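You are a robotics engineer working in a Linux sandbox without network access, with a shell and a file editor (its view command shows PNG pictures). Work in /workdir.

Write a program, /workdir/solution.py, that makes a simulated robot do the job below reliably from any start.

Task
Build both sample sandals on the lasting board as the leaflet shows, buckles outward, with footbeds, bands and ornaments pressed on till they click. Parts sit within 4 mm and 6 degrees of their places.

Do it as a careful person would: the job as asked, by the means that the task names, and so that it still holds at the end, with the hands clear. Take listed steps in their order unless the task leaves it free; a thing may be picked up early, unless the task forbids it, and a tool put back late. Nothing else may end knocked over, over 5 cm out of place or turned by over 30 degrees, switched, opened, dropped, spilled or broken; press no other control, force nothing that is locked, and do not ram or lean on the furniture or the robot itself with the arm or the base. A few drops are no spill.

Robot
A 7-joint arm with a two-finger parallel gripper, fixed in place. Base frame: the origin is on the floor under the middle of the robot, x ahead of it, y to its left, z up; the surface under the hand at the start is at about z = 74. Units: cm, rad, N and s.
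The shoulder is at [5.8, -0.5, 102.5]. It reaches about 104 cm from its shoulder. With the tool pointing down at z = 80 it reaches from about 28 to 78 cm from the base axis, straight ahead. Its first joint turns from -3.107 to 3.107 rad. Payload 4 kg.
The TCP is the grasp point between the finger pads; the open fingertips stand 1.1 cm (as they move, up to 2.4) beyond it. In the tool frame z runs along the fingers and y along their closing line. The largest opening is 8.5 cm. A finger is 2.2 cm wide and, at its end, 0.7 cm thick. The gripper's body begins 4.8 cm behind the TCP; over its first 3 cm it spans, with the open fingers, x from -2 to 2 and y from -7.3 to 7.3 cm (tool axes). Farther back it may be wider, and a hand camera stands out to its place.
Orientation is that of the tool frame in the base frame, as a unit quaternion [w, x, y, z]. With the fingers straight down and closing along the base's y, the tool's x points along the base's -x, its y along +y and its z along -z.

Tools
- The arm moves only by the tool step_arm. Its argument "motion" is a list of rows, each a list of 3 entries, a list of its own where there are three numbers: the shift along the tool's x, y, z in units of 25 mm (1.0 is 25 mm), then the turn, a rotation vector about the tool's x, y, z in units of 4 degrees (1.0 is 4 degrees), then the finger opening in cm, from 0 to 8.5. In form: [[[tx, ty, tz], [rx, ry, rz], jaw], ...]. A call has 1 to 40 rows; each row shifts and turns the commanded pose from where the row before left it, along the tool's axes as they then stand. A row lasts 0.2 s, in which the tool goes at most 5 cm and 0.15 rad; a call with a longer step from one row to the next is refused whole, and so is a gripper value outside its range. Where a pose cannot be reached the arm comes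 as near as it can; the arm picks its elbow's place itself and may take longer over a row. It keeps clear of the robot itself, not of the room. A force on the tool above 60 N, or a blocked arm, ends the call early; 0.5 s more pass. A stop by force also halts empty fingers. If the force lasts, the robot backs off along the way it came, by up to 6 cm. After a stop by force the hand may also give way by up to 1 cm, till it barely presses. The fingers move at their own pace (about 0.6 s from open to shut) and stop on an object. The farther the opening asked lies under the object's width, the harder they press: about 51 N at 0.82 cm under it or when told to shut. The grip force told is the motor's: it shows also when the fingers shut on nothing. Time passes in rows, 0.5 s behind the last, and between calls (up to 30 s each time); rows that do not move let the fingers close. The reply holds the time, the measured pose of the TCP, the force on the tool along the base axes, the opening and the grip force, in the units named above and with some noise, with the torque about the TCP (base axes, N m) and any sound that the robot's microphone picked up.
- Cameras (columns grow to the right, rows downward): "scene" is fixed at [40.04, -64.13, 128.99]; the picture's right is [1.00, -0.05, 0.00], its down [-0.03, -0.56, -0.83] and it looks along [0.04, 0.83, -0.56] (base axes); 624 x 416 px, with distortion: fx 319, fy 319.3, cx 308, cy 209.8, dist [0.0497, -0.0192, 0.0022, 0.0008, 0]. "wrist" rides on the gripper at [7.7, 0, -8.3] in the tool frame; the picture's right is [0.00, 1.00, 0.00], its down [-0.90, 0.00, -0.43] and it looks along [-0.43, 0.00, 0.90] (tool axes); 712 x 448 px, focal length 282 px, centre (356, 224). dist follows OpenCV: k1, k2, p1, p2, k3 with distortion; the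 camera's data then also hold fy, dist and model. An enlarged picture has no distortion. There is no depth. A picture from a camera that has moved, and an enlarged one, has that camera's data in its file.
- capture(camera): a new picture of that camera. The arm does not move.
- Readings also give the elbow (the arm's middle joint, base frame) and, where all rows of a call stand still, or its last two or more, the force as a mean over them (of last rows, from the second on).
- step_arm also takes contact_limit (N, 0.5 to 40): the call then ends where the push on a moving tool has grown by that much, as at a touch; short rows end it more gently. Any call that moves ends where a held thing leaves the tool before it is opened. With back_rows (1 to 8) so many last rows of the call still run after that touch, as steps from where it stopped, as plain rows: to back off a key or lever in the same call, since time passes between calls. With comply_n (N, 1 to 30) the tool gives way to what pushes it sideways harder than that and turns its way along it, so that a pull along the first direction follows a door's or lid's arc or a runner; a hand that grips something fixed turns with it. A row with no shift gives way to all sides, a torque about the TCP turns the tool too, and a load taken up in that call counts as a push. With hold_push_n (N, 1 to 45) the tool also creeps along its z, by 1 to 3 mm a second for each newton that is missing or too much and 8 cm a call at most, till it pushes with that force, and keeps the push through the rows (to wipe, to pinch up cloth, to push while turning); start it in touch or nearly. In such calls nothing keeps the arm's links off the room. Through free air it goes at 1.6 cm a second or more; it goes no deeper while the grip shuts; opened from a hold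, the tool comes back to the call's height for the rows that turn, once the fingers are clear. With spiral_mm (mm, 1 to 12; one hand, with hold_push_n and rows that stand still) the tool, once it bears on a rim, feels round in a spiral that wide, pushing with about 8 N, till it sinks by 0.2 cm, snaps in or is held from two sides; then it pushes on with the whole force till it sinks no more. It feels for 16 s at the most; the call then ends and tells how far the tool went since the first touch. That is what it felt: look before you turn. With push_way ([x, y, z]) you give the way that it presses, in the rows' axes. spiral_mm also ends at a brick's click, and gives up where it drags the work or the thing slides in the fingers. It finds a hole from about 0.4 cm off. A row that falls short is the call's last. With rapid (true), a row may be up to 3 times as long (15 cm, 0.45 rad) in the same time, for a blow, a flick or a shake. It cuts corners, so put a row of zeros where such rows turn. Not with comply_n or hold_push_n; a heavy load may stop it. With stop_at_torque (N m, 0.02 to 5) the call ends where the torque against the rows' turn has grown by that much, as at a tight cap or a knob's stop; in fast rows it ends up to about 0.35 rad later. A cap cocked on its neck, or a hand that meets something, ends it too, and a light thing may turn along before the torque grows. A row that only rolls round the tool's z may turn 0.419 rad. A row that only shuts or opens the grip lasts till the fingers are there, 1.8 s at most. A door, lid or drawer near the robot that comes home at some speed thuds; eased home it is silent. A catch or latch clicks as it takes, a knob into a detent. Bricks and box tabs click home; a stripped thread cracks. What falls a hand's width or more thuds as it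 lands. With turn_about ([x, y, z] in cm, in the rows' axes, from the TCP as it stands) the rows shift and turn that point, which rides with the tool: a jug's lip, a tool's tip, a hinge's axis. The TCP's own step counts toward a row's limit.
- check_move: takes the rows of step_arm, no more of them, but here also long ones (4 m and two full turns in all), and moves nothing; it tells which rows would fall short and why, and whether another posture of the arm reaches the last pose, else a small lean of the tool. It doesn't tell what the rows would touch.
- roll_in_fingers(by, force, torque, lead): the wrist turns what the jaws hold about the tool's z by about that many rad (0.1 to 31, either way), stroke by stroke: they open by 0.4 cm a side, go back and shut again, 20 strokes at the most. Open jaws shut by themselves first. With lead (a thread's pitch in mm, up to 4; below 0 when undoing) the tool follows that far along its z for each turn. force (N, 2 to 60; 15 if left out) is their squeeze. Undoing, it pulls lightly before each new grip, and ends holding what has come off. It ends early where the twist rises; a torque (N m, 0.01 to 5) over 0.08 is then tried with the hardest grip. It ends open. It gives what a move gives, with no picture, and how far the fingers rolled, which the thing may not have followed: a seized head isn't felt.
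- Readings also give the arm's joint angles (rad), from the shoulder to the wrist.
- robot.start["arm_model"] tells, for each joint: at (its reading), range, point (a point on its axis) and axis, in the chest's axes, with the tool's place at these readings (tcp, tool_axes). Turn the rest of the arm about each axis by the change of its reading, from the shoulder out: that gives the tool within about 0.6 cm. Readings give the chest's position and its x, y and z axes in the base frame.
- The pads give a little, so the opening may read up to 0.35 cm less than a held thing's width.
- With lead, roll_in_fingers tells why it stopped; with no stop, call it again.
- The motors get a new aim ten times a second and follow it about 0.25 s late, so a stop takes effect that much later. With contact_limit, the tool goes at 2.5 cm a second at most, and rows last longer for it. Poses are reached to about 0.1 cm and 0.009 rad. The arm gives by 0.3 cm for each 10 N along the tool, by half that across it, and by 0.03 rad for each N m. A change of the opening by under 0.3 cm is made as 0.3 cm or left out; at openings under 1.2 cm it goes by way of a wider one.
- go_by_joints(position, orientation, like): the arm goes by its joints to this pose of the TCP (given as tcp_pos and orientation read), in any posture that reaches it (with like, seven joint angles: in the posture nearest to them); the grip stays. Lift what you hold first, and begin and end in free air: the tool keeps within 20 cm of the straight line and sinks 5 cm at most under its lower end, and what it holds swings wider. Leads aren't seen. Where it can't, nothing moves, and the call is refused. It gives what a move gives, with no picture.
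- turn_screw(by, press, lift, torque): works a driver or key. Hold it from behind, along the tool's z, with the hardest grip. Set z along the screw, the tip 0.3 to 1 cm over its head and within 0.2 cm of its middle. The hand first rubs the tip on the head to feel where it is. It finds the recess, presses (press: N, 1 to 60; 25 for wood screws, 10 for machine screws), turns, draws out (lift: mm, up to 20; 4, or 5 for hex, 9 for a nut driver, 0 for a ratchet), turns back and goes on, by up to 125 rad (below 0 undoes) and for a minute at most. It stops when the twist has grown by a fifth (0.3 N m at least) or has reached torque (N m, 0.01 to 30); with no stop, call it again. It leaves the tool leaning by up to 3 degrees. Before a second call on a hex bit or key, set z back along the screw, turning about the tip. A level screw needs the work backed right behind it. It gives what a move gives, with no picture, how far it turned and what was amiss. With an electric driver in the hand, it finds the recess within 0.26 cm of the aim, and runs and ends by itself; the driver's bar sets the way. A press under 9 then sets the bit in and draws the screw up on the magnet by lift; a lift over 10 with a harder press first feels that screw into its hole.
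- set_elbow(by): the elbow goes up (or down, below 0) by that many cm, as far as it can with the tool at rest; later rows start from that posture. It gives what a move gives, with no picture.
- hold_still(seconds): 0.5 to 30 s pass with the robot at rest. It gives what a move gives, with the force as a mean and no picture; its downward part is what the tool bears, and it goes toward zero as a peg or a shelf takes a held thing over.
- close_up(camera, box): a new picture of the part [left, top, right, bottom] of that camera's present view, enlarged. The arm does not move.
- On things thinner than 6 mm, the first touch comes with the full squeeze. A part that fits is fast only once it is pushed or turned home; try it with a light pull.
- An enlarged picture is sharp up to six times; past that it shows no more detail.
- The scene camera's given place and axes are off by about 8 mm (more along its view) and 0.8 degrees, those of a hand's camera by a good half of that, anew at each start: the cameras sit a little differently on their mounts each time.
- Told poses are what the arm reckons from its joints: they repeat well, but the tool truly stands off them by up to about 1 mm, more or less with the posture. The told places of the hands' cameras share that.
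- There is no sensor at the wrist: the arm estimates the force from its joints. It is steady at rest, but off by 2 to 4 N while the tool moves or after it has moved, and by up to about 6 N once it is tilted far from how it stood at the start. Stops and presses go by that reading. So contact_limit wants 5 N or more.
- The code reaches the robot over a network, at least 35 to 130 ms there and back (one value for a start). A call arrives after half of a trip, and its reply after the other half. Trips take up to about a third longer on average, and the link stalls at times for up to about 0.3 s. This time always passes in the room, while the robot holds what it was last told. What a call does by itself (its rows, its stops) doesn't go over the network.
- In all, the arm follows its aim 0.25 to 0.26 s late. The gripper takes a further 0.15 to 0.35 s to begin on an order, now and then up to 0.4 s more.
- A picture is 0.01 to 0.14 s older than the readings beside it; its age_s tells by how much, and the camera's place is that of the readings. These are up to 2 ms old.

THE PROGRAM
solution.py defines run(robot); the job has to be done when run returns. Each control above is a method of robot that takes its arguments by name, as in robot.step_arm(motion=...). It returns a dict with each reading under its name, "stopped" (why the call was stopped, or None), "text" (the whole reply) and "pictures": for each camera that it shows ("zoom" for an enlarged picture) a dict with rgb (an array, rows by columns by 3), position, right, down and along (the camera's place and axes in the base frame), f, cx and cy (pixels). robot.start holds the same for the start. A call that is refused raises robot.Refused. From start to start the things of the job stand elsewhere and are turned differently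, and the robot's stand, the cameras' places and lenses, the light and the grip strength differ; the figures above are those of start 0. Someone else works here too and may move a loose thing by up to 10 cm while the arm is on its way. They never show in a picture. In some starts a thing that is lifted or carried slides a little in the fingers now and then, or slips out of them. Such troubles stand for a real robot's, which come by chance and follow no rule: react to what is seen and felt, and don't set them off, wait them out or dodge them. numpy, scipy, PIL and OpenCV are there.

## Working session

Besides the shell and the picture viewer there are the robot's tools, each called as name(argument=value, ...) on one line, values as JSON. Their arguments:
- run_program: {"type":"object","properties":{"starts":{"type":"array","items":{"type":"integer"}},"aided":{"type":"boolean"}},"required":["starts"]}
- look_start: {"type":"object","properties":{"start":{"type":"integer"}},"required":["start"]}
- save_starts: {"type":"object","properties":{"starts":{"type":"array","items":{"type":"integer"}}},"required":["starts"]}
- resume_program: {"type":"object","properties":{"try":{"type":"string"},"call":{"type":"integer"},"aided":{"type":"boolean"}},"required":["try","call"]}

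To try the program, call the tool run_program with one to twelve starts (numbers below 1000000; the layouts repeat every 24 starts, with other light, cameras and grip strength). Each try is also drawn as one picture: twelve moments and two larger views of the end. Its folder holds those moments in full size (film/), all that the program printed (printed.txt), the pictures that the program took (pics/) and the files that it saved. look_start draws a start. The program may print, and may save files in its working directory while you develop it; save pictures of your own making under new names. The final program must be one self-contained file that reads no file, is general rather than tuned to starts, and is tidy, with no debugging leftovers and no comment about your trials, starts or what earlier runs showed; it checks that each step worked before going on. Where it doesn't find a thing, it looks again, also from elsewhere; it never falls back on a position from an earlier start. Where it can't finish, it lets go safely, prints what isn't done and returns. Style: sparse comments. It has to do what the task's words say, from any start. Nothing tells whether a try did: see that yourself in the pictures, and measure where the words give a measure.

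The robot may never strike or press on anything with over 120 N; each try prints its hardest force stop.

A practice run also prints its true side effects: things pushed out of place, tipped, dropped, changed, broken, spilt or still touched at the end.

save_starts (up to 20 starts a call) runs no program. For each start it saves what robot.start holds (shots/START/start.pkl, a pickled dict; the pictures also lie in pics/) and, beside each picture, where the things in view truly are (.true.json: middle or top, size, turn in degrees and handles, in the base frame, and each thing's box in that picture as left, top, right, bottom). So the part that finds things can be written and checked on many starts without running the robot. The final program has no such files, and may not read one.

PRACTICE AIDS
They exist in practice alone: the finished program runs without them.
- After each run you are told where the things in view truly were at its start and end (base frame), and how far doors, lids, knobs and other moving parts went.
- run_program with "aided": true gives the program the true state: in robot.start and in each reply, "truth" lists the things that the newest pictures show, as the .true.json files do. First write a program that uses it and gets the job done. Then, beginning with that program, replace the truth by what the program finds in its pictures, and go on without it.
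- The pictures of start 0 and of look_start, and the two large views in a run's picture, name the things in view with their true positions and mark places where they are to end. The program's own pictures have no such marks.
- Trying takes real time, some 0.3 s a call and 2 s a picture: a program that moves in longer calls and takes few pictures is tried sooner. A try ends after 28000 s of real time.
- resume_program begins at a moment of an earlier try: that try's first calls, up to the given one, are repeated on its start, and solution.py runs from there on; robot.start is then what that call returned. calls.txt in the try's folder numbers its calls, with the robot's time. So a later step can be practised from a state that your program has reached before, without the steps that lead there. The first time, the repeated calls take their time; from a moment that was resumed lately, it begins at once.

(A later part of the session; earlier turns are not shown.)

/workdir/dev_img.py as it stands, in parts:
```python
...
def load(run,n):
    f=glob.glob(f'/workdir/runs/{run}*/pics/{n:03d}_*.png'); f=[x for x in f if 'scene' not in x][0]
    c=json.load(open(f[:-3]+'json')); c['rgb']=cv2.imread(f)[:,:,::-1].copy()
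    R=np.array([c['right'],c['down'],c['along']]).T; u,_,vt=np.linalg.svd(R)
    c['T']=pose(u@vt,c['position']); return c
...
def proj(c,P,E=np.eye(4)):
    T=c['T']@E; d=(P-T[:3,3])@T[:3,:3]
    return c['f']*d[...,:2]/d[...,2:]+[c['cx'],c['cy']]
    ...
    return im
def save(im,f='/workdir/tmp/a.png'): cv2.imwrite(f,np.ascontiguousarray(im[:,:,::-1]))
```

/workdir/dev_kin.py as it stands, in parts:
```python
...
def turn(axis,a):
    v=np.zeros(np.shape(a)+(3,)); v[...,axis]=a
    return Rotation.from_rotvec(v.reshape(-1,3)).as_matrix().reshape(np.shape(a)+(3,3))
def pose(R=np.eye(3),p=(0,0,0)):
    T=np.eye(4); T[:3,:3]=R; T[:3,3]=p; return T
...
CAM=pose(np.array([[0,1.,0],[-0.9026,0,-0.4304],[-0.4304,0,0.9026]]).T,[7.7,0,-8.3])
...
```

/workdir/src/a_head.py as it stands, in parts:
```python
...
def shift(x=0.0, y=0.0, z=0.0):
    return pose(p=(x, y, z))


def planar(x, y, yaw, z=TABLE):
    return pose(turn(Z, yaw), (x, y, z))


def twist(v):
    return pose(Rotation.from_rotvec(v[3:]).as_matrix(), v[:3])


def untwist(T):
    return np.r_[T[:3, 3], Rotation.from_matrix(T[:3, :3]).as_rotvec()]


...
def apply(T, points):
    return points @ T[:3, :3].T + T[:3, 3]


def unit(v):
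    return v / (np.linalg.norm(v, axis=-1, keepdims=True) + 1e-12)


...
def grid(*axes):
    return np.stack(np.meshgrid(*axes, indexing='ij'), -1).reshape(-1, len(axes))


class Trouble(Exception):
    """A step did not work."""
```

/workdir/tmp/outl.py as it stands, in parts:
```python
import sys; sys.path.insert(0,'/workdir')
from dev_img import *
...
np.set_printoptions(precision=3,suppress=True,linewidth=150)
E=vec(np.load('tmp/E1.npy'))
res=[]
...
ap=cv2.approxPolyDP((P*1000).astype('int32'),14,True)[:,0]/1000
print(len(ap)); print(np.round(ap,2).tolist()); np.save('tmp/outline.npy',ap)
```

```bash
cd /workdir; cat > src/b_shapes.py <<'E'


# ---------------------------------------------------------------- shapes

class Shape:
    """Edge samples and solids of a thing, in its own frame."""

    def __init__(self):
        self.points = self.tangents = self.faces_a = self.faces_b = np.zeros((0, 3))
        self.smooth = np.zeros(0, bool)
        self.marks = np.zeros(0, bool)
        self.solids = []
        self.hulls = []

    def add_edges(self, points, tangents, face_a, face_b, smooth=False, mark=False):
        def more(old, new):
            return np.concatenate([old, np.broadcast_to(new, (len(points),) + old.shape[1:])])
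        self.points, self.tangents = more(self.points, points), more(self.tangents, tangents)
        self.faces_a, self.faces_b = more(self.faces_a, face_a), more(self.faces_b, face_b)
        self.smooth, self.marks = more(self.smooth, smooth), more(self.marks, mark)

    def add_mark(self, outline, z, step):
        """A drawn line, or the rim of a hole, on a top face."""
        points, tangents = resample(outline, step)
        self.add_edges(points + z * Z, tangents, Z, Z, mark=True)

    def add_prism(self, outline, low, high, step, frame=np.eye(4), mark=False):
        R = frame[:3, :3]
        points, tangents = resample(outline, step)
        outward = np.cross(tangents, Z)
        for z, face in ((low, -Z), (high, Z)):
            self.add_edges(apply(frame, points + z * Z), tangents @ R.T, R @ face, outward @ R.T, mark=mark)
        corners = np.c_[outline, np.zeros(len(outline))]
        after = np.cross(unit(np.roll(corners, -1, 0) - corners), Z)
        before = np.roll(after, 1, 0)
        bend = np.cross(before, after)[:, 2]
        keep = bend > 1e-3
        count = int(np.ceil((high - low) / step))
        for z in low + (np.arange(count) + 0.5) * (high - low) / count:
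            self.add_edges(apply(frame, corners[keep] + z * Z), R @ Z, before[keep] @ R.T, after[keep] @ R.T,
                           smooth=bend[keep] < 0.9, mark=mark)
        origin = outline.min(0) - 0.1
        raster = np.zeros(tuple(np.ceil((outline.max(0) + 0.1 - origin) * 50).astype(int)[::-1]), np.uint8)
        cv2.fillPoly(raster, [np.round((outline - origin) * 50 - 0.5).astype(np.int32)], 1)
        self.solids.append((inv(frame), origin, cv2.erode(raster, np.ones((3, 3))), low, high))
        self.hulls.append([apply(frame, corners + z * Z) for z in (low, high)])

    def contains(self, points):
        inside = np.zeros(points.shape[:-1], bool)
        for frame, origin, raster, low, high in self.solids:
            q = apply(frame, points)
            cell = np.clip(((q[..., :2] - origin) * 50).astype(int), 0, np.array(raster.shape[::-1]) - 1)
            inside |= (raster[cell[..., 1], cell[..., 0]] > 0) & (q[..., 2] > low + 0.02) & (q[..., 2] < high - 0.02)
        return inside


def resample(outline, step):
    ring = np.c_[np.vstack([outline, outline[:1]]), np.zeros(len(outline) + 1)]
    run = np.r_[0, np.cumsum(np.linalg.norm(np.diff(ring, axis=0), axis=1))]
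    count = max(8, int(run[-1] / step))
    at = (np.arange(count) + 0.5) * run[-1] / count
    side = np.searchsorted(run, at) - 1
    tangents = unit(ring[side + 1] - ring[side])
    return ring[side] + tangents * (at - run[side])[:, None], tangents


def circle(radius, x=0.0, y=0.0, count=32):
    angle = np.arange(count) * 2 * np.pi / count
    return np.c_[x + radius * np.cos(angle), y + radius * np.sin(angle)]


def rectangle(length, width, x=0.0, y=0.0):
    return np.array([[-1, -1], [1, -1], [1, 1], [-1, 1]]) * [length / 2, width / 2] + [x, y]


def grown(outline, by):
    along = unit(np.roll(outline, -1, 0) - np.roll(outline, 1, 0))
    return outline + by * np.c_[along[:, 1], -along[:, 0]]


def sided(outline, side):
    return outline if side > 0 else outline[::-1] * [1, -1]
E
cat > src/c_view.py <<'E'


# ---------------------------------------------------------------- seeing

def fingertip(gap):
    """How far the fingertips stand beyond the TCP."""
    return np.sqrt(5.7 ** 2 - (gap / 2 - 0.54) ** 2) - 3.23


def hand_boxes(gap):
    """Middles and half sizes of fingers, links and palm, in the tool frame."""
    tip, boxes = fingertip(gap), [[0, 0, -8.5, 2.0, 7.3, 3.7]]
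    for side in (-1, 1):
        boxes += [[0, side * (gap / 2 + 0.37), tip - 0.7, 1.1, 0.37, 0.7],
                  [0, side * (gap / 2 + 0.67), tip - 2.7, 1.1, 0.67, 1.3],
                  [0, side * (gap / 2 + 1.5), tip - 5.6, 2.0, 1.6, 1.7]]
    return np.array(boxes)


def told_camera(picture):
    u, _, vt = np.linalg.svd(np.column_stack([picture['right'], picture['down'], picture['along']]))
    return pose(u @ vt, picture['position'])


class View:
    """A picture of the wrist camera."""

    def __init__(self, picture, tool, correction, gap):
        self.told, self.tool, self.gap = told_camera(picture), tool, gap
        self.camera = self.told @ correction
        self.f, self.centre = picture['f'], np.array([picture['cx'], picture['cy']], float)
        self.rgb = cv2.GaussianBlur(np.asarray(picture['rgb'], np.float32), (0, 0), 0.7)
        self.size = np.array(self.rgb.shape[1::-1])

    def project(self, points, camera=None):
        camera = self.camera if camera is None else camera
        q = (points - camera[:3, 3]) @ camera[:3, :3]
        return self.f * q[..., :2] / np.maximum(q[..., 2:], 0.1) + self.centre

    def sample(self, pixels, image=None):
        at = (pixels - 0.5).astype(np.float32)
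        return cv2.remap(self.rgb if image is None else image, at[..., 0], at[..., 1], cv2.INTER_LINEAR,
                         borderMode=cv2.BORDER_REPLICATE)

    def shows(self, points, margin=0.15):
        """Which points are in the picture and not behind the hand."""
        pixels = self.project(points)
        shown = ((pixels > 4) & (pixels < self.size - 4)).all(-1)
        to_tool = inv(self.tool)
        eye = apply(to_tool, self.camera[:3, 3])
        rays = apply(to_tool, points) - eye + 1e-9
        for box in hand_boxes(self.gap):
            a, b = ((box[:3] + s * (box[3:] + margin) - eye) / rays for s in (-1, 1))
            enter, leave = np.minimum(a, b).max(-1), np.maximum(a, b).min(-1)
            shown &= ~((enter < leave) & (leave > 0) & (enter < 1))
        return shown

    def visible_edges(self, shape, T, others=()):
        eye = apply(inv(T), self.camera[:3, 3]) - shape.points
        front_a, front_b = (shape.faces_a * eye).sum(1) > 0, (shape.faces_b * eye).sum(1) > 0
        index = np.flatnonzero(np.where(shape.smooth, front_a != front_b, front_a | front_b))
        points = apply(T, shape.points[index])
        shown = self.shows(points)
        index, points = index[shown], points[shown]
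        rays = points[:, None] + unit(self.camera[:3, 3] - points)[:, None] * np.arange(0.1, 8, 0.12)[:, None]
        hidden = np.zeros(len(index), bool)
        for solid, place in [(shape, T), *others]:
            hidden |= solid.contains(apply(inv(place), rays)).any(1)
        return index[~hidden]


class Edges:
    """What a view shows across each visible edge sample of a shape near the pose T."""

    def __init__(self, view, shape, T, reach, others=()):
        self.view, self.index = view, view.visible_edges(shape, T, others)
        if len(self.index) < 12:
            raise Trouble('too little of the thing is in view')
        self.points, self.marks = shape.points[self.index], shape.marks[self.index]
        world = apply(T, self.points)
        self.pixels = view.project(world)
        along = unit(view.project(world + 0.01 * shape.tangents[self.index] @ T[:3, :3].T) - self.pixels)
        self.normals = np.c_[along[:, 1], -along[:, 0]]
        self.scale = view.f / np.linalg.norm(world.mean(0) - view.camera[:3, 3])
        half = int(np.ceil(reach * self.scale)) + 4
        self.offsets = np.arange(-half, half + 0.1, 0.5)
        line = self.pixels[:, None] + self.offsets[:, None] * self.normals[:, None]
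        colour = sum(view.sample(line + s * along[:, None]) for s in (-1.5, 0, 1.5)) / 3
        self.slope = np.linalg.norm(np.gradient(colour, 0.5, axis=1), axis=2)
        light = cv2.blur(colour.mean(2), (9, 1)) + 30
        self.strength = self.slope / light
        s = self.strength
        self.peaks = np.zeros(s.shape, bool)
        self.peaks[:, 1:-1] = ((self.slope[:, 1:-1] >= self.slope[:, :-2]) & (self.slope[:, 1:-1] > self.slope[:, 2:])
                               & (s[:, 1:-1] > 0.035) & (self.slope[:, 1:-1] > 2.5))

    def moved(self, T, camera=None):
        """How far each sample lies across its edge at another pose, in pixels."""
        return ((self.view.project(apply(T, self.points), camera) - self.pixels) * self.normals).sum(1)

    def scores(self, moves, blur):
        """Support by the picture for each row of moves."""
        ridge = np.where(self.peaks, self.strength / (self.strength + 0.06), 0).astype(np.float32)
        ridge = cv2.dilate(ridge, np.ones((1, 2 * int(blur * self.scale) + 1)))
        ridge = cv2.GaussianBlur(ridge, (0, 1), max(1.5, blur * self.scale), sigmaY=0.01)
        column = np.clip(np.round(2 * (moves - self.offsets[0])).astype(np.int32), 0, len(self.offsets) - 1)
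        return ridge[np.arange(len(ridge)), column].sum(-1)

    def found(self, expected, spread):
        """The likeliest edge on each line, and its weight."""
        weight = self.strength / (self.strength + 0.15) * self.peaks
        weight = weight * np.exp(-0.5 * ((self.offsets - expected[:, None]) / spread) ** 2)
        row, j = np.arange(len(weight)), np.clip(weight.argmax(1), 1, len(self.offsets) - 2)
        a, b, c = (self.slope[row, j + k] for k in (-1, 0, 1))
        fine = np.clip((a - c) / (2 * (a - 2 * b + c) - 1e-6), -1, 1)
        return self.offsets[j] + 0.5 * fine, weight[row, j]


def derivative(function, count):
    zero = function(np.zeros(count))
    return np.column_stack([(function(step) - zero) * 1e4 for step in np.eye(count) * 1e-4])


def fit(views, shape, guess, spread, frame=np.eye(4), others=(), search=True):
    """The pose that best matches the edges in the views, and the share of edges that were found.

    spread: how far the guess may be off along and about the axes of frame (given in the shape's axes).
    """
    spread, back = np.asarray(spread, float), inv(frame)
    lever = np.linalg.norm(apply(back, shape.points), axis=1).max()
    size = spread * [1, 1, 1, lever, lever, lever]
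    free = np.argsort(-size)[:3]

    def at(v):
        return guess @ frame @ twist(v) @ back

    def slopes(edges, v):
        return derivative(lambda d: edges.moved(at(v + d)), 6)

    v = np.zeros(6)
    for share in (1.0, 0.25) if search else ():
        seen = [Edges(view, shape, at(v), share * size[free].sum(), others) for view in views]
        step = max(share * size.max() / 8, 0.03)
        trials = np.zeros((1, 6)) + grid(*(np.linspace(-1, 1, 2 * int(np.ceil(share * size[k] / step)) + 1)
                                           * share * spread[k] for k in free)) @ np.eye(6)[free]
        score = sum(e.scores(trials.astype(np.float32) @ slopes(e, v).T.astype(np.float32), step) for e in seen)
        v = v + trials[np.argmax(score * (1 - 0.03 * (((v + trials) / spread) ** 2).sum(1)))]
    for reach in (0.12, 0.05):
        seen = [Edges(view, shape, at(v), 3 * reach, others) for view in views]
        for _ in range(5):
            H, g = np.diag(4 / spread ** 2), -4 * v / spread ** 2
            for e in seen:
                J, now = slopes(e, v), e.moved(at(v))
                target, weight = e.found(now, max(1.2, 0.6 * reach * e.scale))
                weight = weight / (1 + (target - now) ** 2) * 0.3
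                H, g = H + J.T @ (J * weight[:, None]), g + J.T @ (weight * (target - now))
            v = v + np.linalg.solve(H, g)
    return at(v), support(views, shape, at(v), others)


def support(views, shape, T, others=(), marks=None):
    hits = []
    for view in views:
        e = Edges(view, shape, T, 0.1, others)
        target, weight = e.found(np.zeros(len(e.index)), 1.5)
        hit = (np.abs(target) < max(1.2, 0.04 * e.scale)) & (weight > 0.03)
        hits.append(hit if marks is None else hit[e.marks == marks])
    hits = np.concatenate(hits)
    return hits.sum() / max(len(hits), 6)
E
cat > dev_fit.py <<'E'
import json,glob,os,sys,numpy as np,cv2
for f in ['a_head','b_shapes','c_view']: exec(open(f'/workdir/src/{f}.py').read())
from dev_kin import CAM
from scipy.optimize import least_squares
np.set_printoptions(precision=3,suppress=True,linewidth=160)
def loadview(run,n,E,gap=8.5):
    f=[x for x in glob.glob(f'/workdir/runs/{run}*/pics/{n:03d}_*.png') if 'scene' not in x][0]
    c=json.load(open(f[:-3]+'json')); c['rgb']=cv2.imread(f)[:,:,::-1]
    v=View(c,told_camera(c)@inv(CAM),E,gap); v.n=n; v.raw=c['rgb']; return v
def overlay(v,items,k=1,crop=None):
    im=cv2.resize(np.ascontiguousarray((255*(v.raw/255.)**.75).astype('uint8')),None,fx=k,fy=k,interpolation=cv2.INTER_CUBIC)
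    for it in items:
        shape,T=it[:2]
        try: e=Edges(v,shape,T,.1,it[2] if len(it)>2 else ())
        except Trouble: continue
        t,w=e.found(np.zeros(len(e.index)),1.5); hit=(np.abs(t)<max(1.2,.04*e.scale))&(w>.03)
        for p,h in zip(e.pixels,hit): cv2.circle(im,tuple(np.round((p*k-.5)*16).astype(int)),16,(0,255,0) if h else (255,0,255),-1,cv2.LINE_AA,4)
    cv2.putText(im,str(v.n),(3,14),0,.5,(255,255,0)); return im
def save(ims,cols=2,sc=1,f='/workdir/tmp/a.png'):
    ims=[cv2.resize(i,None,fx=sc,fy=sc,interpolation=cv2.INTER_AREA) for i in ims]
    h=max(i.shape[0] for i in ims); w=max(i.shape[1] for i in ims); M=np.zeros(((len(ims)+cols-1)//cols*h,cols*w,3),'uint8')
    for k,i in enumerate(ims): M[k//cols*h:k//cols*h+i.shape[0],k%cols*w:k%cols*w+i.shape[1]]=i
    cv2.imwrite(f,np.ascontiguousarray(M[:,:,::-1]))
E
cat > tmp/shapefit.py <<'E'
import sys; sys.path.insert(0,'/workdir')
from dev_fit import *
from scipy.spatial import cKDTree
OUT=np.load('tmp/outline.npy')
E=twist(np.load('tmp/E1.npy'))
def sole(p,side,kind):
    s=Shape(); o=sided(OUT*[p['sx'],p['sy']],side)
    s.add_prism(o,0,p[kind],0.4)
    if kind=='mid':
        for x in (p['h0'],p['h1']): s.add_mark(circle(p['hr'],x,p['hy']*side),p[kind]-.05,.2)
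    if kind=='bed':
        for k in range(3):
            for sg in (-1,1): s.add_mark(rectangle(p['sl']+(.2 if k==2 else 0),p['sw'],p['bx%d'%k],side*p['by%d'%k]+sg*p['bw%d'%k]),p[kind]-p['sd'],.22)
    return s
def board(p):
    s=Shape(); c=circle(p['br'],count=24); o=np.vstack([np.vstack([c,c[:1]])[6*k:6*k+7]+np.array(sg)*[p['bl']-p['br'],p['bw']-p['br']] for k,sg in enumerate([(1,1),(-1,1),(-1,-1),(1,-1)])])
    s.add_prism(o,0,p['bh'],.5)
    for side in (-1,1): s.add_mark(sided(grown(OUT*[p['sx'],p['sy']],p['rg'])+[p['rx'],p['ry']],side),p['bh'],.5)
    return s
AX=pose(np.array([[0,0,1],[1,0,0],[0,1,0.]]))
def band(p,k):
    a,h,z0,n,br=p['bw%d'%k],p['ah%d'%k],p['z0%d'%k],p['n%d'%k],[2,2,2.2][k]+p['db']
    t=np.linspace(0,np.pi,41); r=(np.abs(np.cos(t))**n+np.abs(np.sin(t))**n)**(-1/n)
    c=np.vstack([[a,0],np.c_[a*r*np.cos(t),z0+(h-z0)*r*np.sin(t)],[-a,0]]); d=unit(np.gradient(c,axis=0)); d[:2]=[0,1]; d[-2:]=[0,-1]; N=np.c_[d[:,1],-d[:,0]]*p['wall']/2
    s=Shape(); s.add_prism(np.vstack([c+N,(c-N)[::-1]]),-br/2,br/2,.2,AX); return s
def orn(p,k):
    s=Shape()
    if k==0: s.add_prism(circle(p['cr']),0,p['ch'],.12)
    else:
        t=np.arange(96)*2*np.pi/96; r=p['f0']+(p['f1']-p['f0'])*np.abs(np.cos(4*t))**p['fn']
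        s.add_prism(np.c_[r*np.cos(t),r*np.sin(t)],0,p['fh'],.12); s.add_mark(circle(p['fc']),p['fz'],.12)
    return s
P=dict(sx=1,sy=1.003,mid=1.,out=.7,bed=1.05,h0=-4.95,h1=7.75,hy=0.,hr=.46,sl=2.15,sw=.44,sd=.05,bx0=-6.55,bx1=-2.7,bx2=1.25,by0=0.,by1=.25,by2=.15,bw0=2.88,bw1=2.73,bw2=2.19,
 br=.8,bl=12.5,bw=10.5,bh=1.75,rg=.15,rx=0.,ry=5.25,wall=.3,db=0.,ah0=3.3,ah1=4.25,ah2=5.3,z00=.8,z01=.8,z02=.8,n0=3.,n1=3.,n2=3.,cr=1.2,ch=.7,f0=.98,f1=1.32,fn=.8,fh=.75,fc=.5,fz=.85)
def lying(x,y,yaw,b,h): return planar(x,y,np.radians(yaw-90))@shift(0,0,b/2)@pose(turn(X,np.pi)@np.array([[0,1,0],[0,0,1],[1,0,0.]]))@shift(0,0,-h/2)
objs=dict(board=(lambda p:board(p),planar(61.9,28,0),[6,8,11,14,17,20,22,25,28,31,34,37,40,43]),
 out=(lambda p:sole(p,-1,'out'),planar(62.8,10.5,.035),[45,48,50,53,75,77,80,82]),
 mid=(lambda p:sole(p,1,'mid'),planar(70.4,.36,0),[55,58,60,63,84,87,89,91]),
 bed=(lambda p:sole(p,-1,'bed'),planar(62.75,-18.4,np.radians(-127)),[65,68,70,73,94,96,98,100]),
 buckle=(lambda p:band(p,1),lying(51.3,-.9,-1,2,4.4),[103,105,108,110]),
 toe=(lambda p:band(p,0),lying(47,7.7,97,2,4.0),[112,114,117,119]),
 instep=(lambda p:band(p,2),lying(36.5,1.7,144,2.2,6.0),[121,124,126]),
 concho=(lambda p:orn(p,0),planar(45.9,15.3,0),[128,130]),
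 flower=(lambda p:orn(p,1),planar(44.85,28.4,np.radians(168)),[132,134]))
V={o:[loadview('010',n,E) for n in v[2]] for o,v in objs.items()}
T={}
for o,(mk,T0,ns) in objs.items():
    s=mk(P); T[o],q=fit(V[o],s,T0,[.5,.5,.001,.0001,.0001,.04 if len(ns)>4 else .1],frame=pose(T0[:3,:3].T,s.points.mean(0))); print(o,q,T[o][:3,3])
keys=list(P)
def closest(s,pts,tang):
    return s
for it in range(7):
    obs=[]
    for o,(mk,_,ns) in objs.items():
        s=mk(P)
        for v in V[o]:
            e=Edges(v,s,T[o],.5); t,w=e.found(np.zeros(len(e.index)),max(1.5,e.scale*[.2,.15,.1,.06,.04,.03,.03][it])); obs.append((o,v,e,t,w))
    def geo(s,ref):   # displacement of reference samples onto the changed shape, along normals
        out=ref.points.copy()
        for m in (False,True):
            k=np.flatnonzero(s.marks==m); r=np.flatnonzero(ref.marks==m)
            if not len(r): continue
            f=lambda q,i:np.c_[q.points[i],q.tangents[i]*.3,q.faces_a[i]*.3]
            j=k[cKDTree(f(s,k)).query(f(ref,r))[1]]; d=s.points[j]-ref.points[r]; out[r]+=d-(d*s.tangents[j]).sum(1)[:,None]*s.tangents[j]
        return out
    S={o:objs[o][0](P) for o in objs}; dS={o:[] for o in objs}
    for k in keys:
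        for o in objs:
            s2=objs[o][0](dict(P,**{k:P[k]+1e-4}))
            dS[o].append((s2.points-S[o].points)/1e-4 if len(s2.points)==len(S[o].points) and np.abs(s2.points-S[o].points).max()<.01 else (geo(s2,S[o])-S[o].points)/1e-4)
    nk=len(keys); no=len(objs); n=nk+6+6*no+2+6*len(obs); H=np.zeros((n,n)); g=np.zeros(n); errs={}
    for i,(o,v,e,t,w) in enumerate(obs):
        J=np.zeros((len(t),n)); base=e.moved(T[o]); p0=e.points
        for a in range(nk):
            e.points=p0+1e-4*dS[o][a][e.index]; J[:,a]=(e.moved(T[o])-base)*1e4
        e.points=p0
        J[:,nk:nk+6]=derivative(lambda d:e.moved(T[o],v.camera@twist(d)),6)
        c=T[o][:3,3]; io=nk+6+6*list(objs).index(o); J[:,io:io+6]=derivative(lambda d:e.moved(pose(p=c)@twist(d)@pose(p=-c)@T[o]),6)
        J[:,nk+6+6*no:nk+8+6*no]=(e.pixels-v.centre)*e.normals
        iv=nk+8+6*no+6*i; J[:,iv:iv+6]=J[:,nk:nk+6]
        ww=w/(1+t**2)*.5; H+=J.T@(J*ww[:,None]); g+=J.T@(ww*t); errs.setdefault(o,[]).append(np.median(np.abs(t[w>.05]))/e.scale*10)
    pri=np.r_[[1/.01**2 if k in('sx','sy') else 1/.3**2 for k in keys],[1e-2]*6,[1e-2,1e-2,1/.03**2,1e6,1e6,1e-2]*no,[1/.003**2 if len(sys.argv)>1 else 1e12]*2,[1/.015**2]*3*len(obs)*2]
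    pri[nk+8+6*no:]=np.tile([1/.015**2]*3+[1/.0004**2]*3,len(obs))
    for a,o in enumerate(objs): g[nk+6+6*a+2]-=pri[nk+6+6*a+2]*(T[o][2,3]-74-(0 if o not in('buckle','toe','instep') else [1.1,1][o!='instep']))
    d=np.linalg.solve(H+np.diag(pri),g)
    for a,k in enumerate(keys): P[k]+=d[a]
    E=E@twist(d[nk:nk+6])
    for a,o in enumerate(objs):
        c=T[o][:3,3].copy(); T[o]=pose(p=c)@twist(d[nk+6+6*a:nk+12+6*a])@pose(p=-c)@T[o]
        for v in V[o]: v.camera=v.told@E
    print(it,untwist(E)*[1,1,1,1e3,1e3,1e3],d[nk+6+6*no:nk+8+6*no]*100,{o:round(float(np.mean(x)),2) for o,x in errs.items()})
print({k:round(float(v),3) for k,v in P.items()})
for o in objs: print(o,T[o][:3,3])
np.save('tmp/E2.npy',untwist(E))
S={o:objs[o][0](P) for o in objs}
save([overlay(V[o][i],[(S[o],T[o])]) for o,i in [('board',7),('out',5),('bed',6),('mid',1),('buckle',1),('instep',0),('concho',1),('flower',1)]],3,.75)
E
time python3 tmp/shapefit.py 1
```

```text
board 0.6597258829731154 [61.927 27.968 74.   ]
out 0.7686472819216182 [62.845 10.518 74.   ]
mid 0.7869022869022869 [70.395  0.362 74.   ]
bed 0.5794813979706878 [ 62.812 -18.377  74.   ]
buckle 0.5604265402843602 [53.527 -0.965 75.   ]
toe 0.6197916666666666 [46.79   9.698 75.   ]
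instep 0.6801736613603473 [34.034  3.46  75.1  ]
concho 0.7391304347826086 [45.922 15.304 74.   ]
flower 0.8434065934065934 [44.916 28.439 74.   ]
0 [0.127 0.21  0.126 3.672 2.972 7.831] [0.252 0.232] {'board': 0.58, 'out': 0.37, 'mid': 0.25, 'bed': 0.43, 'buckle': 0.46, 'toe': 0.4, 'instep': 0.27, 'concho': 0.29, 'flower': 0.2}
1 [0.122 0.223 0.076 4.042 3.121 8.2  ] [0.355 0.325] {'board': 0.4, 'out': 0.34, 'mid': 0.23, 'bed': 0.29, 'buckle': 0.31, 'toe': 0.22, 'instep': 0.13, 'concho': 0.11, 'flower': 0.14}
2 [0.114 0.232 0.057 4.27  3.337 8.351] [0.372 0.32 ] {'board': 0.47, 'out': 0.33, 'mid': 0.25, 'bed': 0.22, 'buckle': 0.17, 'toe': 0.18, 'instep': 0.13, 'concho': 0.07, 'flower': 0.1}
3 [0.11  0.233 0.031 4.212 3.45  8.377] [0.403 0.375] {'board': 0.5, 'out': 0.31, 'mid': 0.26, 'bed': 0.23, 'buckle': 0.13, 'toe': 0.15, 'instep': 0.14, 'concho': 0.07, 'flower': 0.06}
4 [ 0.111  0.235 -0.001  4.232  3.285  8.55 ] [0.467 0.455] {'board': 0.53, 'out': 0.29, 'mid': 0.28, 'bed': 0.25, 'buckle': 0.12, 'toe': 0.14, 'instep': 0.15, 'concho': 0.08, 'flower': 0.07}
5 [ 0.112  0.243 -0.036  4.485  3.199  8.594] [0.549 0.502] {'board': 0.55, 'out': 0.29, 'mid': 0.29, 'bed': 0.26, 'buckle': 0.14, 'toe': 0.14, 'instep': 0.17, 'concho': 0.11, 'flower': 0.09}
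6 [ 0.113  0.257 -0.061  5.059  3.122  8.656] [0.562 0.469] {'board': 0.56, 'out': 0.32, 'mid': 0.31, 'bed': 0.29, 'buckle': 0.18, 'toe': 0.14, 'instep': 0.19, 'concho': 0.14, 'flower': 0.12}
{'sx': 1.01, 'sy': 1.004, 'mid': 0.948, 'out': 0.571, 'bed': 0.939, 'h0': -4.997, 'h1': 7.803, 'hy': -0.013, 'hr': 0.452, 'sl': 2.173, 'sw': 0.468, 'sd': -0.035, 'bx0': -6.625, 'bx1': -2.79, 'bx2': 1.186, 'by0': -0.183, 'by1': 0.178, 'by2': 0.198, 'bw0': 2.889, 'bw1': 2.737, 'bw2': 2.2, 'br': 0.992, 'bl': 12.482, 'bw': 10.462, 'bh': 1.689, 'rg': 0.149, 'rx': -0.045, 'ry': 5.2, 'wall': 0.309, 'db': -0.006, 'ah0': 3.294, 'ah1': 4.29, 'ah2': 5.289, 'z00': 0.614, 'z01': 0.627, 'z02': 0.566, 'n0': 2.854, 'n1': 2.799, 'n2': 2.769, 'cr': 1.203, 'ch': 0.663, 'f0': 1.058, 'f1': 1.353, 'fn': 0.974, 'fh': 0.711, 'fc': 0.505, 'fz': 0.808}
board [61.884 27.947 74.009]
out [62.857 10.506 74.   ]
mid [70.402  0.36  74.022]
bed [ 62.789 -18.401  74.008]
buckle [53.529 -0.934 74.98 ]
toe [46.758  9.691 74.99 ]
instep [34.059  3.464 75.097]
concho [45.894 15.315 73.996]
flower [44.845 28.451 74.001]
real	0m10.036s
user	0m12.516s
sys	0m0.621s
```

View /workdir/tmp/a.png

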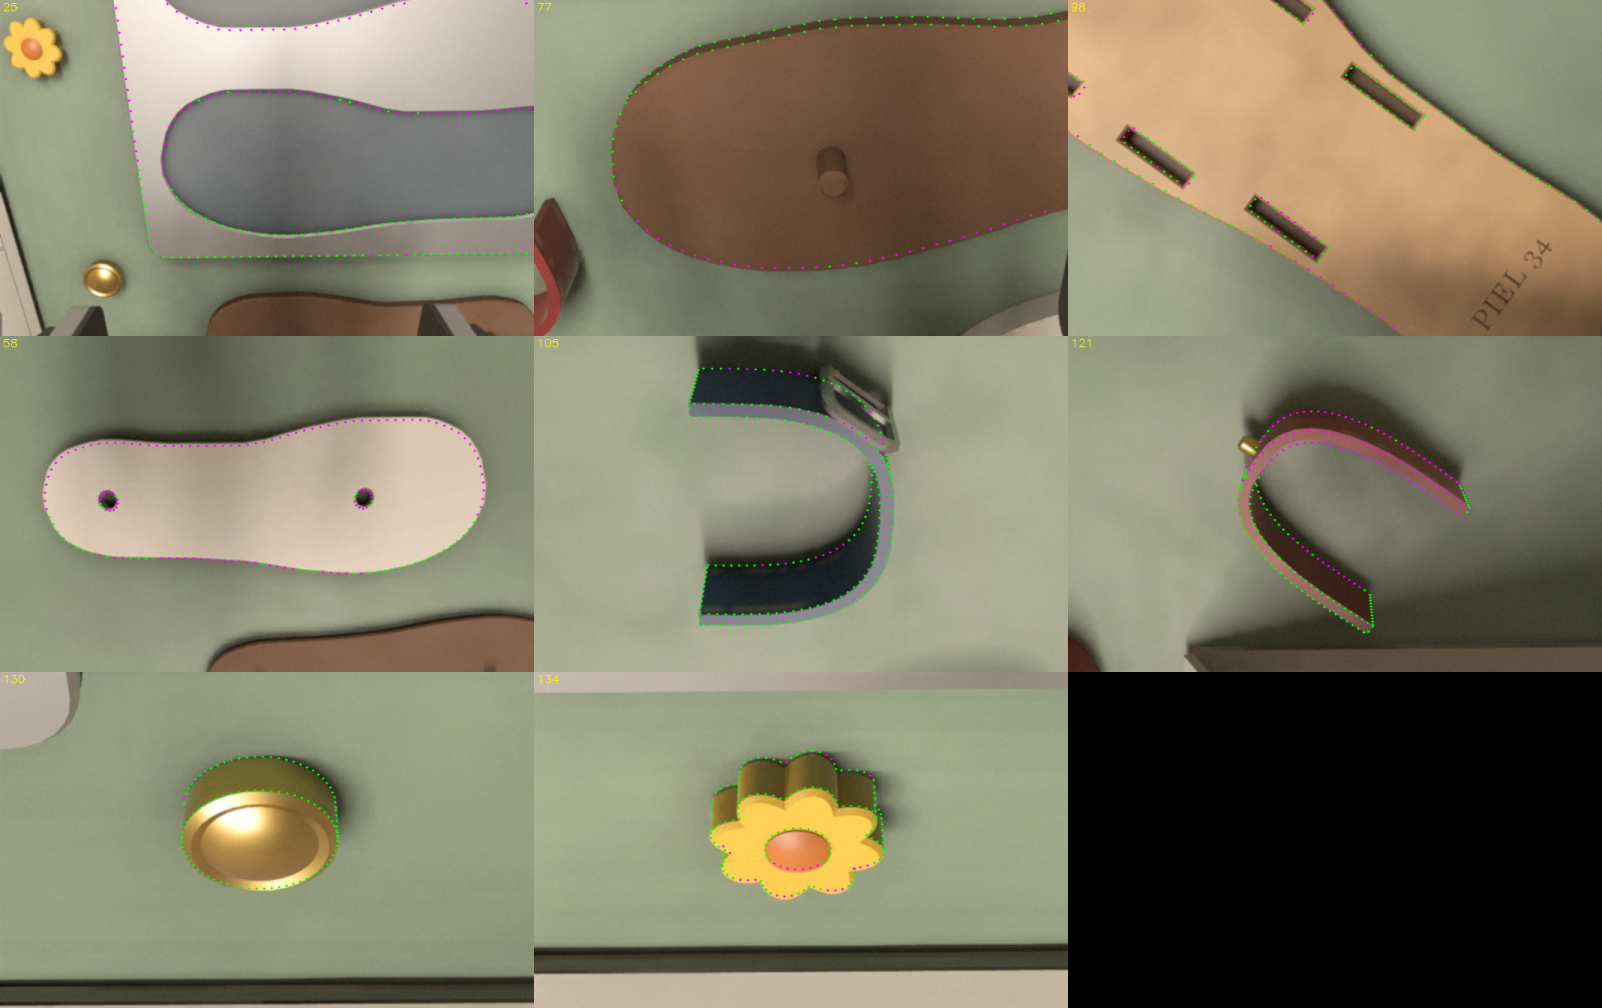

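```bash
cd /workdir; python3 - <<'E'
s=open('tmp/shapefit.py').read()
s=s.replace("keys=list(P)\n","keys=list(P); FS=0.; DV={}\nfor o in V:\n    for v in V[o]: v.f0=v.f; DV[v.n]=np.zeros(6)\n")
s=s.replace("J[:,nk+6+6*no:nk+8+6*no]=(e.pixels-v.centre)*e.normals","J[:,nk+6+6*no]=((e.pixels-v.centre)*e.normals).sum(1)")
s=s.replace("    d=np.linalg.solve(H","    g[nk+8+6*no:]-=pri[nk+8+6*no:]*np.concatenate([DV[ob[1].n] for ob in obs])\n    d=np.linalg.solve(H")
s=s.replace("        for v in V[o]: v.camera=v.told@E\n","    FS+=d[nk+6+6*no]\n    for i,ob in enumerate(obs):\n        v=ob[1]; DV[v.n]+=d[nk+8+6*no+6*i:][:6]; v.camera=v.told@E@twist(DV[v.n]); v.f=v.f0*(1+FS)\n")
s=s.replace("d[nk+6+6*no:nk+8+6*no]*100","round(FS*100,3)").replace("1/.003**2 if","1/.01**2 if").replace("range(7)","range(10)").replace(",.03,.03][it]",",.03,.03,.03,.03,.03][it]")
s=s.replace("np.save('tmp/E2","print('perview rms',np.sqrt(np.mean(np.array(list(DV.values()))**2,0))*[10,10,10,1e3,1e3,1e3])\nnp.save('tmp/E2")
open('tmp/shapefit.py','w').write(s)
E
python3 tmp/shapefit.py 1 | tail -14; python3 tmp/shapefit.py | tail -12
```

```text
7 [0.112 0.211 0.062 3.366 3.378 8.175] 0.4 {'board': 0.23, 'out': 0.14, 'mid': 0.06, 'bed': 0.1, 'buckle': 0.04, 'toe': 0.04, 'instep': 0.05, 'concho': 0.04, 'flower': 0.03}
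8 [0.11  0.21  0.07  3.308 3.473 8.112] 0.363 {'board': 0.23, 'out': 0.13, 'mid': 0.06, 'bed': 0.1, 'buckle': 0.04, 'toe': 0.04, 'instep': 0.05, 'concho': 0.04, 'flower': 0.03}
9 [0.107 0.208 0.079 3.249 3.573 8.046] 0.329 {'board': 0.22, 'out': 0.13, 'mid': 0.06, 'bed': 0.1, 'buckle': 0.04, 'toe': 0.04, 'instep': 0.05, 'concho': 0.04, 'flower': 0.03}
{'sx': 1.009, 'sy': 1.006, 'mid': 0.899, 'out': 0.604, 'bed': 0.924, 'h0': -4.999, 'h1': 7.796, 'hy': -0.02, 'hr': 0.453, 'sl': 2.168, 'sw': 0.468, 'sd': -0.057, 'bx0': -6.62, 'bx1': -2.774, 'bx2': 1.197, 'by0': -0.184, 'by1': 0.182, 'by2': 0.198, 'bw0': 2.894, 'bw1': 2.736, 'bw2': 2.199, 'br': 0.981, 'bl': 12.425, 'bw': 10.435, 'bh': 1.846, 'rg': 0.165, 'rx': -0.02, 'ry': 5.203, 'wall': 0.307, 'db': -0.016, 'ah0': 3.292, 'ah1': 4.284, 'ah2': 5.286, 'z00': 0.683, 'z01': 0.59, 'z02': 0.51, 'n0': 2.805, 'n1': 2.811, 'n2': 2.79, 'cr': 1.205, 'ch': 0.64, 'f0': 1.058, 'f1': 1.353, 'fn': 0.981, 'fh': 0.7, 'fc': 0.504, 'fz': 0.816}
board [61.874 27.983 74.   ]
out [62.859 10.505 74.028]
mid [70.411  0.36  74.023]
bed [ 62.794 -18.391  73.999]
buckle [53.526 -0.936 74.946]
toe [46.758  9.689 74.966]
instep [34.058  3.458 75.081]
concho [45.893 15.311 73.989]
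flower [44.848 28.448 73.988]
perview rms [0.121 0.099 0.055 0.21  0.199 0.059]
9 [0.099 0.201 0.154 2.953 3.939 7.901] 0.0 {'board': 0.19, 'out': 0.13, 'mid': 0.06, 'bed': 0.1, 'buckle': 0.04, 'toe': 0.04, 'instep': 0.05, 'concho': 0.03, 'flower': 0.03}
{'sx': 1.009, 'sy': 1.006, 'mid': 0.898, 'out': 0.604, 'bed': 0.924, 'h0': -5.0, 'h1': 7.796, 'hy': -0.02, 'hr': 0.453, 'sl': 2.167, 'sw': 0.468, 'sd': -0.057, 'bx0': -6.622, 'bx1': -2.774, 'bx2': 1.196, 'by0': -0.184, 'by1': 0.182, 'by2': 0.198, 'bw0': 2.893, 'bw1': 2.735, 'bw2': 2.199, 'br': 0.975, 'bl': 12.42, 'bw': 10.432, 'bh': 1.873, 'rg': 0.172, 'rx': -0.012, 'ry': 5.205, 'wall': 0.307, 'db': -0.018, 'ah0': 3.291, 'ah1': 4.282, 'ah2': 5.286, 'z00': 0.682, 'z01': 0.588, 'z02': 0.515, 'n0': 2.805, 'n1': 2.812, 'n2': 2.789, 'cr': 1.204, 'ch': 0.639, 'f0': 1.058, 'f1': 1.352, 'fn': 0.983, 'fh': 0.701, 'fc': 0.504, 'fz': 0.817}
board [61.872 27.982 74.   ]
out [62.86  10.506 74.029]
mid [70.411  0.36  74.023]
bed [ 62.793 -18.391  73.999]
buckle [53.525 -0.935 74.943]
toe [46.757  9.689 74.961]
instep [34.058  3.457 75.084]
concho [45.892 15.312 73.987]
flower [44.848 28.449 73.985]
perview rms [0.122 0.101 0.058 0.212 0.207 0.06 ]
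```

```bash
cd /workdir
python3 - <<'E'
import numpy as np,cv2
o=np.load('/workdir/tmp/outline.npy')*[1.009,1.006]
o=cv2.approxPolyDP((o*1000).astype('int32'),22,True)[:,0]/1000
s=', '.join('(%g, %g)'%tuple(np.round(p,2)) for p in o)
import textwrap
txt='\n'.join(textwrap.wrap(s.replace(', ',',_').replace('),_(','), ('),112,initial_indent='    ',subsequent_indent='    ')).replace(',_',', ')
open('/workdir/src/d_parts.py','w').write('''

# ---------------------------------------------------------------- the parts
# Board and soles: x towards the heel, y towards the right sandal. Bands: x along the sole, z from the feet up.

SOLE = np.array([
%s])
'''%txt+'''LEFT, RIGHT = -1, 1
BOARD_TOP, RECESS, SANDAL_Y = 2.0, 0.3, 5.2
THICKNESS = {'outsole': 0.7, 'midsole': 1.0, 'footbed': 1.0}
PEGS = (-5.0, 7.8)
SLOT_DEPTH, WALL, STUD = 0.6, 0.3, 0.55
# Place on the right footbed (x, y), half width, height and breadth.
BANDS = {'toe band': (-6.62, -0.18, 2.89, 3.3, 2.0),
         'buckle band': (-2.78, 0.18, 2.735, 4.29, 2.0),
         'instep band': (1.2, 0.2, 2.2, 5.29, 2.2)}
ORNAMENTS = {'concho': 'instep band', 'flower': 'toe band'}
ARCH_AXES = pose(np.array([[0, 0, 1], [1, 0, 0], [0, 1, 0]]))


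def board_shape():
    corner = circle(1.0, count=24)
    corner = np.vstack([corner, corner[:1]])
    shape = Shape()
    shape.add_prism(np.vstack([corner[6 * k:6 * k + 7] + np.multiply(signs, (11.4, 9.42)) for k, signs
                               in enumerate([(1, 1), (-1, 1), (-1, -1), (1, -1)])]), 0, BOARD_TOP, 0.5)
    for side in (LEFT, RIGHT):
        shape.add_mark(sided(grown(SOLE, 0.17) + [0, SANDAL_Y], side), BOARD_TOP, 0.5)
    return shape


def sole_shape(kind, side):
    shape = Shape()
    shape.add_prism(sided(SOLE, side), 0, THICKNESS[kind] - 0.08, 0.35)
    if kind == 'midsole':
        for x in PEGS:
            shape.add_mark(circle(0.455, x), THICKNESS[kind] - 0.12, 0.2)
    if kind == 'footbed':
        for x, y, half, _, breadth in BANDS.values():
            for leg in (-half, half):
                shape.add_mark(rectangle(breadth + 0.17, 0.47, x, side * y + leg), THICKNESS[kind] - 0.03, 0.2)
    return shape


def band_shape(kind):
    _, _, half, height, breadth = BANDS[kind]
    angle = np.linspace(0, np.pi, 41)
    radius = (np.abs(np.cos(angle)) ** 2.8 + np.sin(angle) ** 2.8) ** (-1 / 2.8)
    arch = np.c_[half * radius * np.cos(angle), SLOT_DEPTH + (height - SLOT_DEPTH) * radius * np.sin(angle)]
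    arch = np.vstack([(half, 0), arch, (-half, 0)])
    along = unit(np.gradient(arch, axis=0))
    out = np.c_[along[:, 1], -along[:, 0]] * WALL / 2
    shape = Shape()
    shape.add_prism(np.vstack([arch + out, (arch - out)[::-1]]), -breadth / 2, breadth / 2, 0.2, ARCH_AXES)
    if kind == 'buckle band':
        frame = pose(turn(X, np.radians(-52)), (0, 2.3, 3.56))
        shape.add_prism(rectangle(1.8, 2.0), -0.06, 0.14, 0.2, frame, mark=True)
    else:
        shape.add_prism(circle(0.225, count=12), 0, STUD - 0.05, 0.15, shift(z=height + WALL / 2), mark=True)
    return shape


def ornament_shape(kind):
    shape = Shape()
    if kind == 'concho':
        shape.add_prism(circle(1.2), 0, 0.65, 0.12)
    else:
        angle = np.arange(96) * 2 * np.pi / 96
        shape.add_prism(circle(1.0, count=96) * (1.058 + 0.294 * np.abs(np.cos(4 * angle)))[:, None], 0, 0.7, 0.12)
        shape.add_mark(circle(0.5), 0.82, 0.12)
    return shape
''')
print(len(o))
E
cat > tmp/leaf.py <<'E'
import sys; sys.path.insert(0,'/workdir')
from dev_fit import *
import dev_img as D
E=twist(np.load('tmp/E2.npy'))
fs=sorted(glob.glob('runs/005_start0/pics/*wrist.png'))[1:]+['runs/004_start0/pics/007_wrist.png']
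ims=[]
for f in [fs[0],fs[3],fs[4]]:
    c=D.load(f.split('/')[1][:3],int(os.path.basename(f)[:3])); im=c['rgb'].copy()
    for lean,col in [(13.4,(255,0,0)),(15.5,(0,0,255))]:
        P=np.array([[41.2,7,74.2],[41.2,49,74.2],[41.2-lean,49,100.5],[41.2-lean,7,100.5]])
        cv2.polylines(im,[D.proj(c,P,E).astype('int32')],True,col,1)
    ims.append(im)
c=D.load('006',2) ; im=c['rgb'].copy()
for lean,col in [(13.4,(255,0,0)),(15.5,(0,0,255))]:
    P=np.array([[41.2,7,74.2],[41.2,49,74.2],[41.2-lean,49,100.5],[41.2-lean,7,100.5]]); cv2.polylines(im,[D.proj(c,P).astype('int32')],True,col,1)
save(ims+[im],2,.9)
E
python3 tmp/leaf.py
```

```text
48
```

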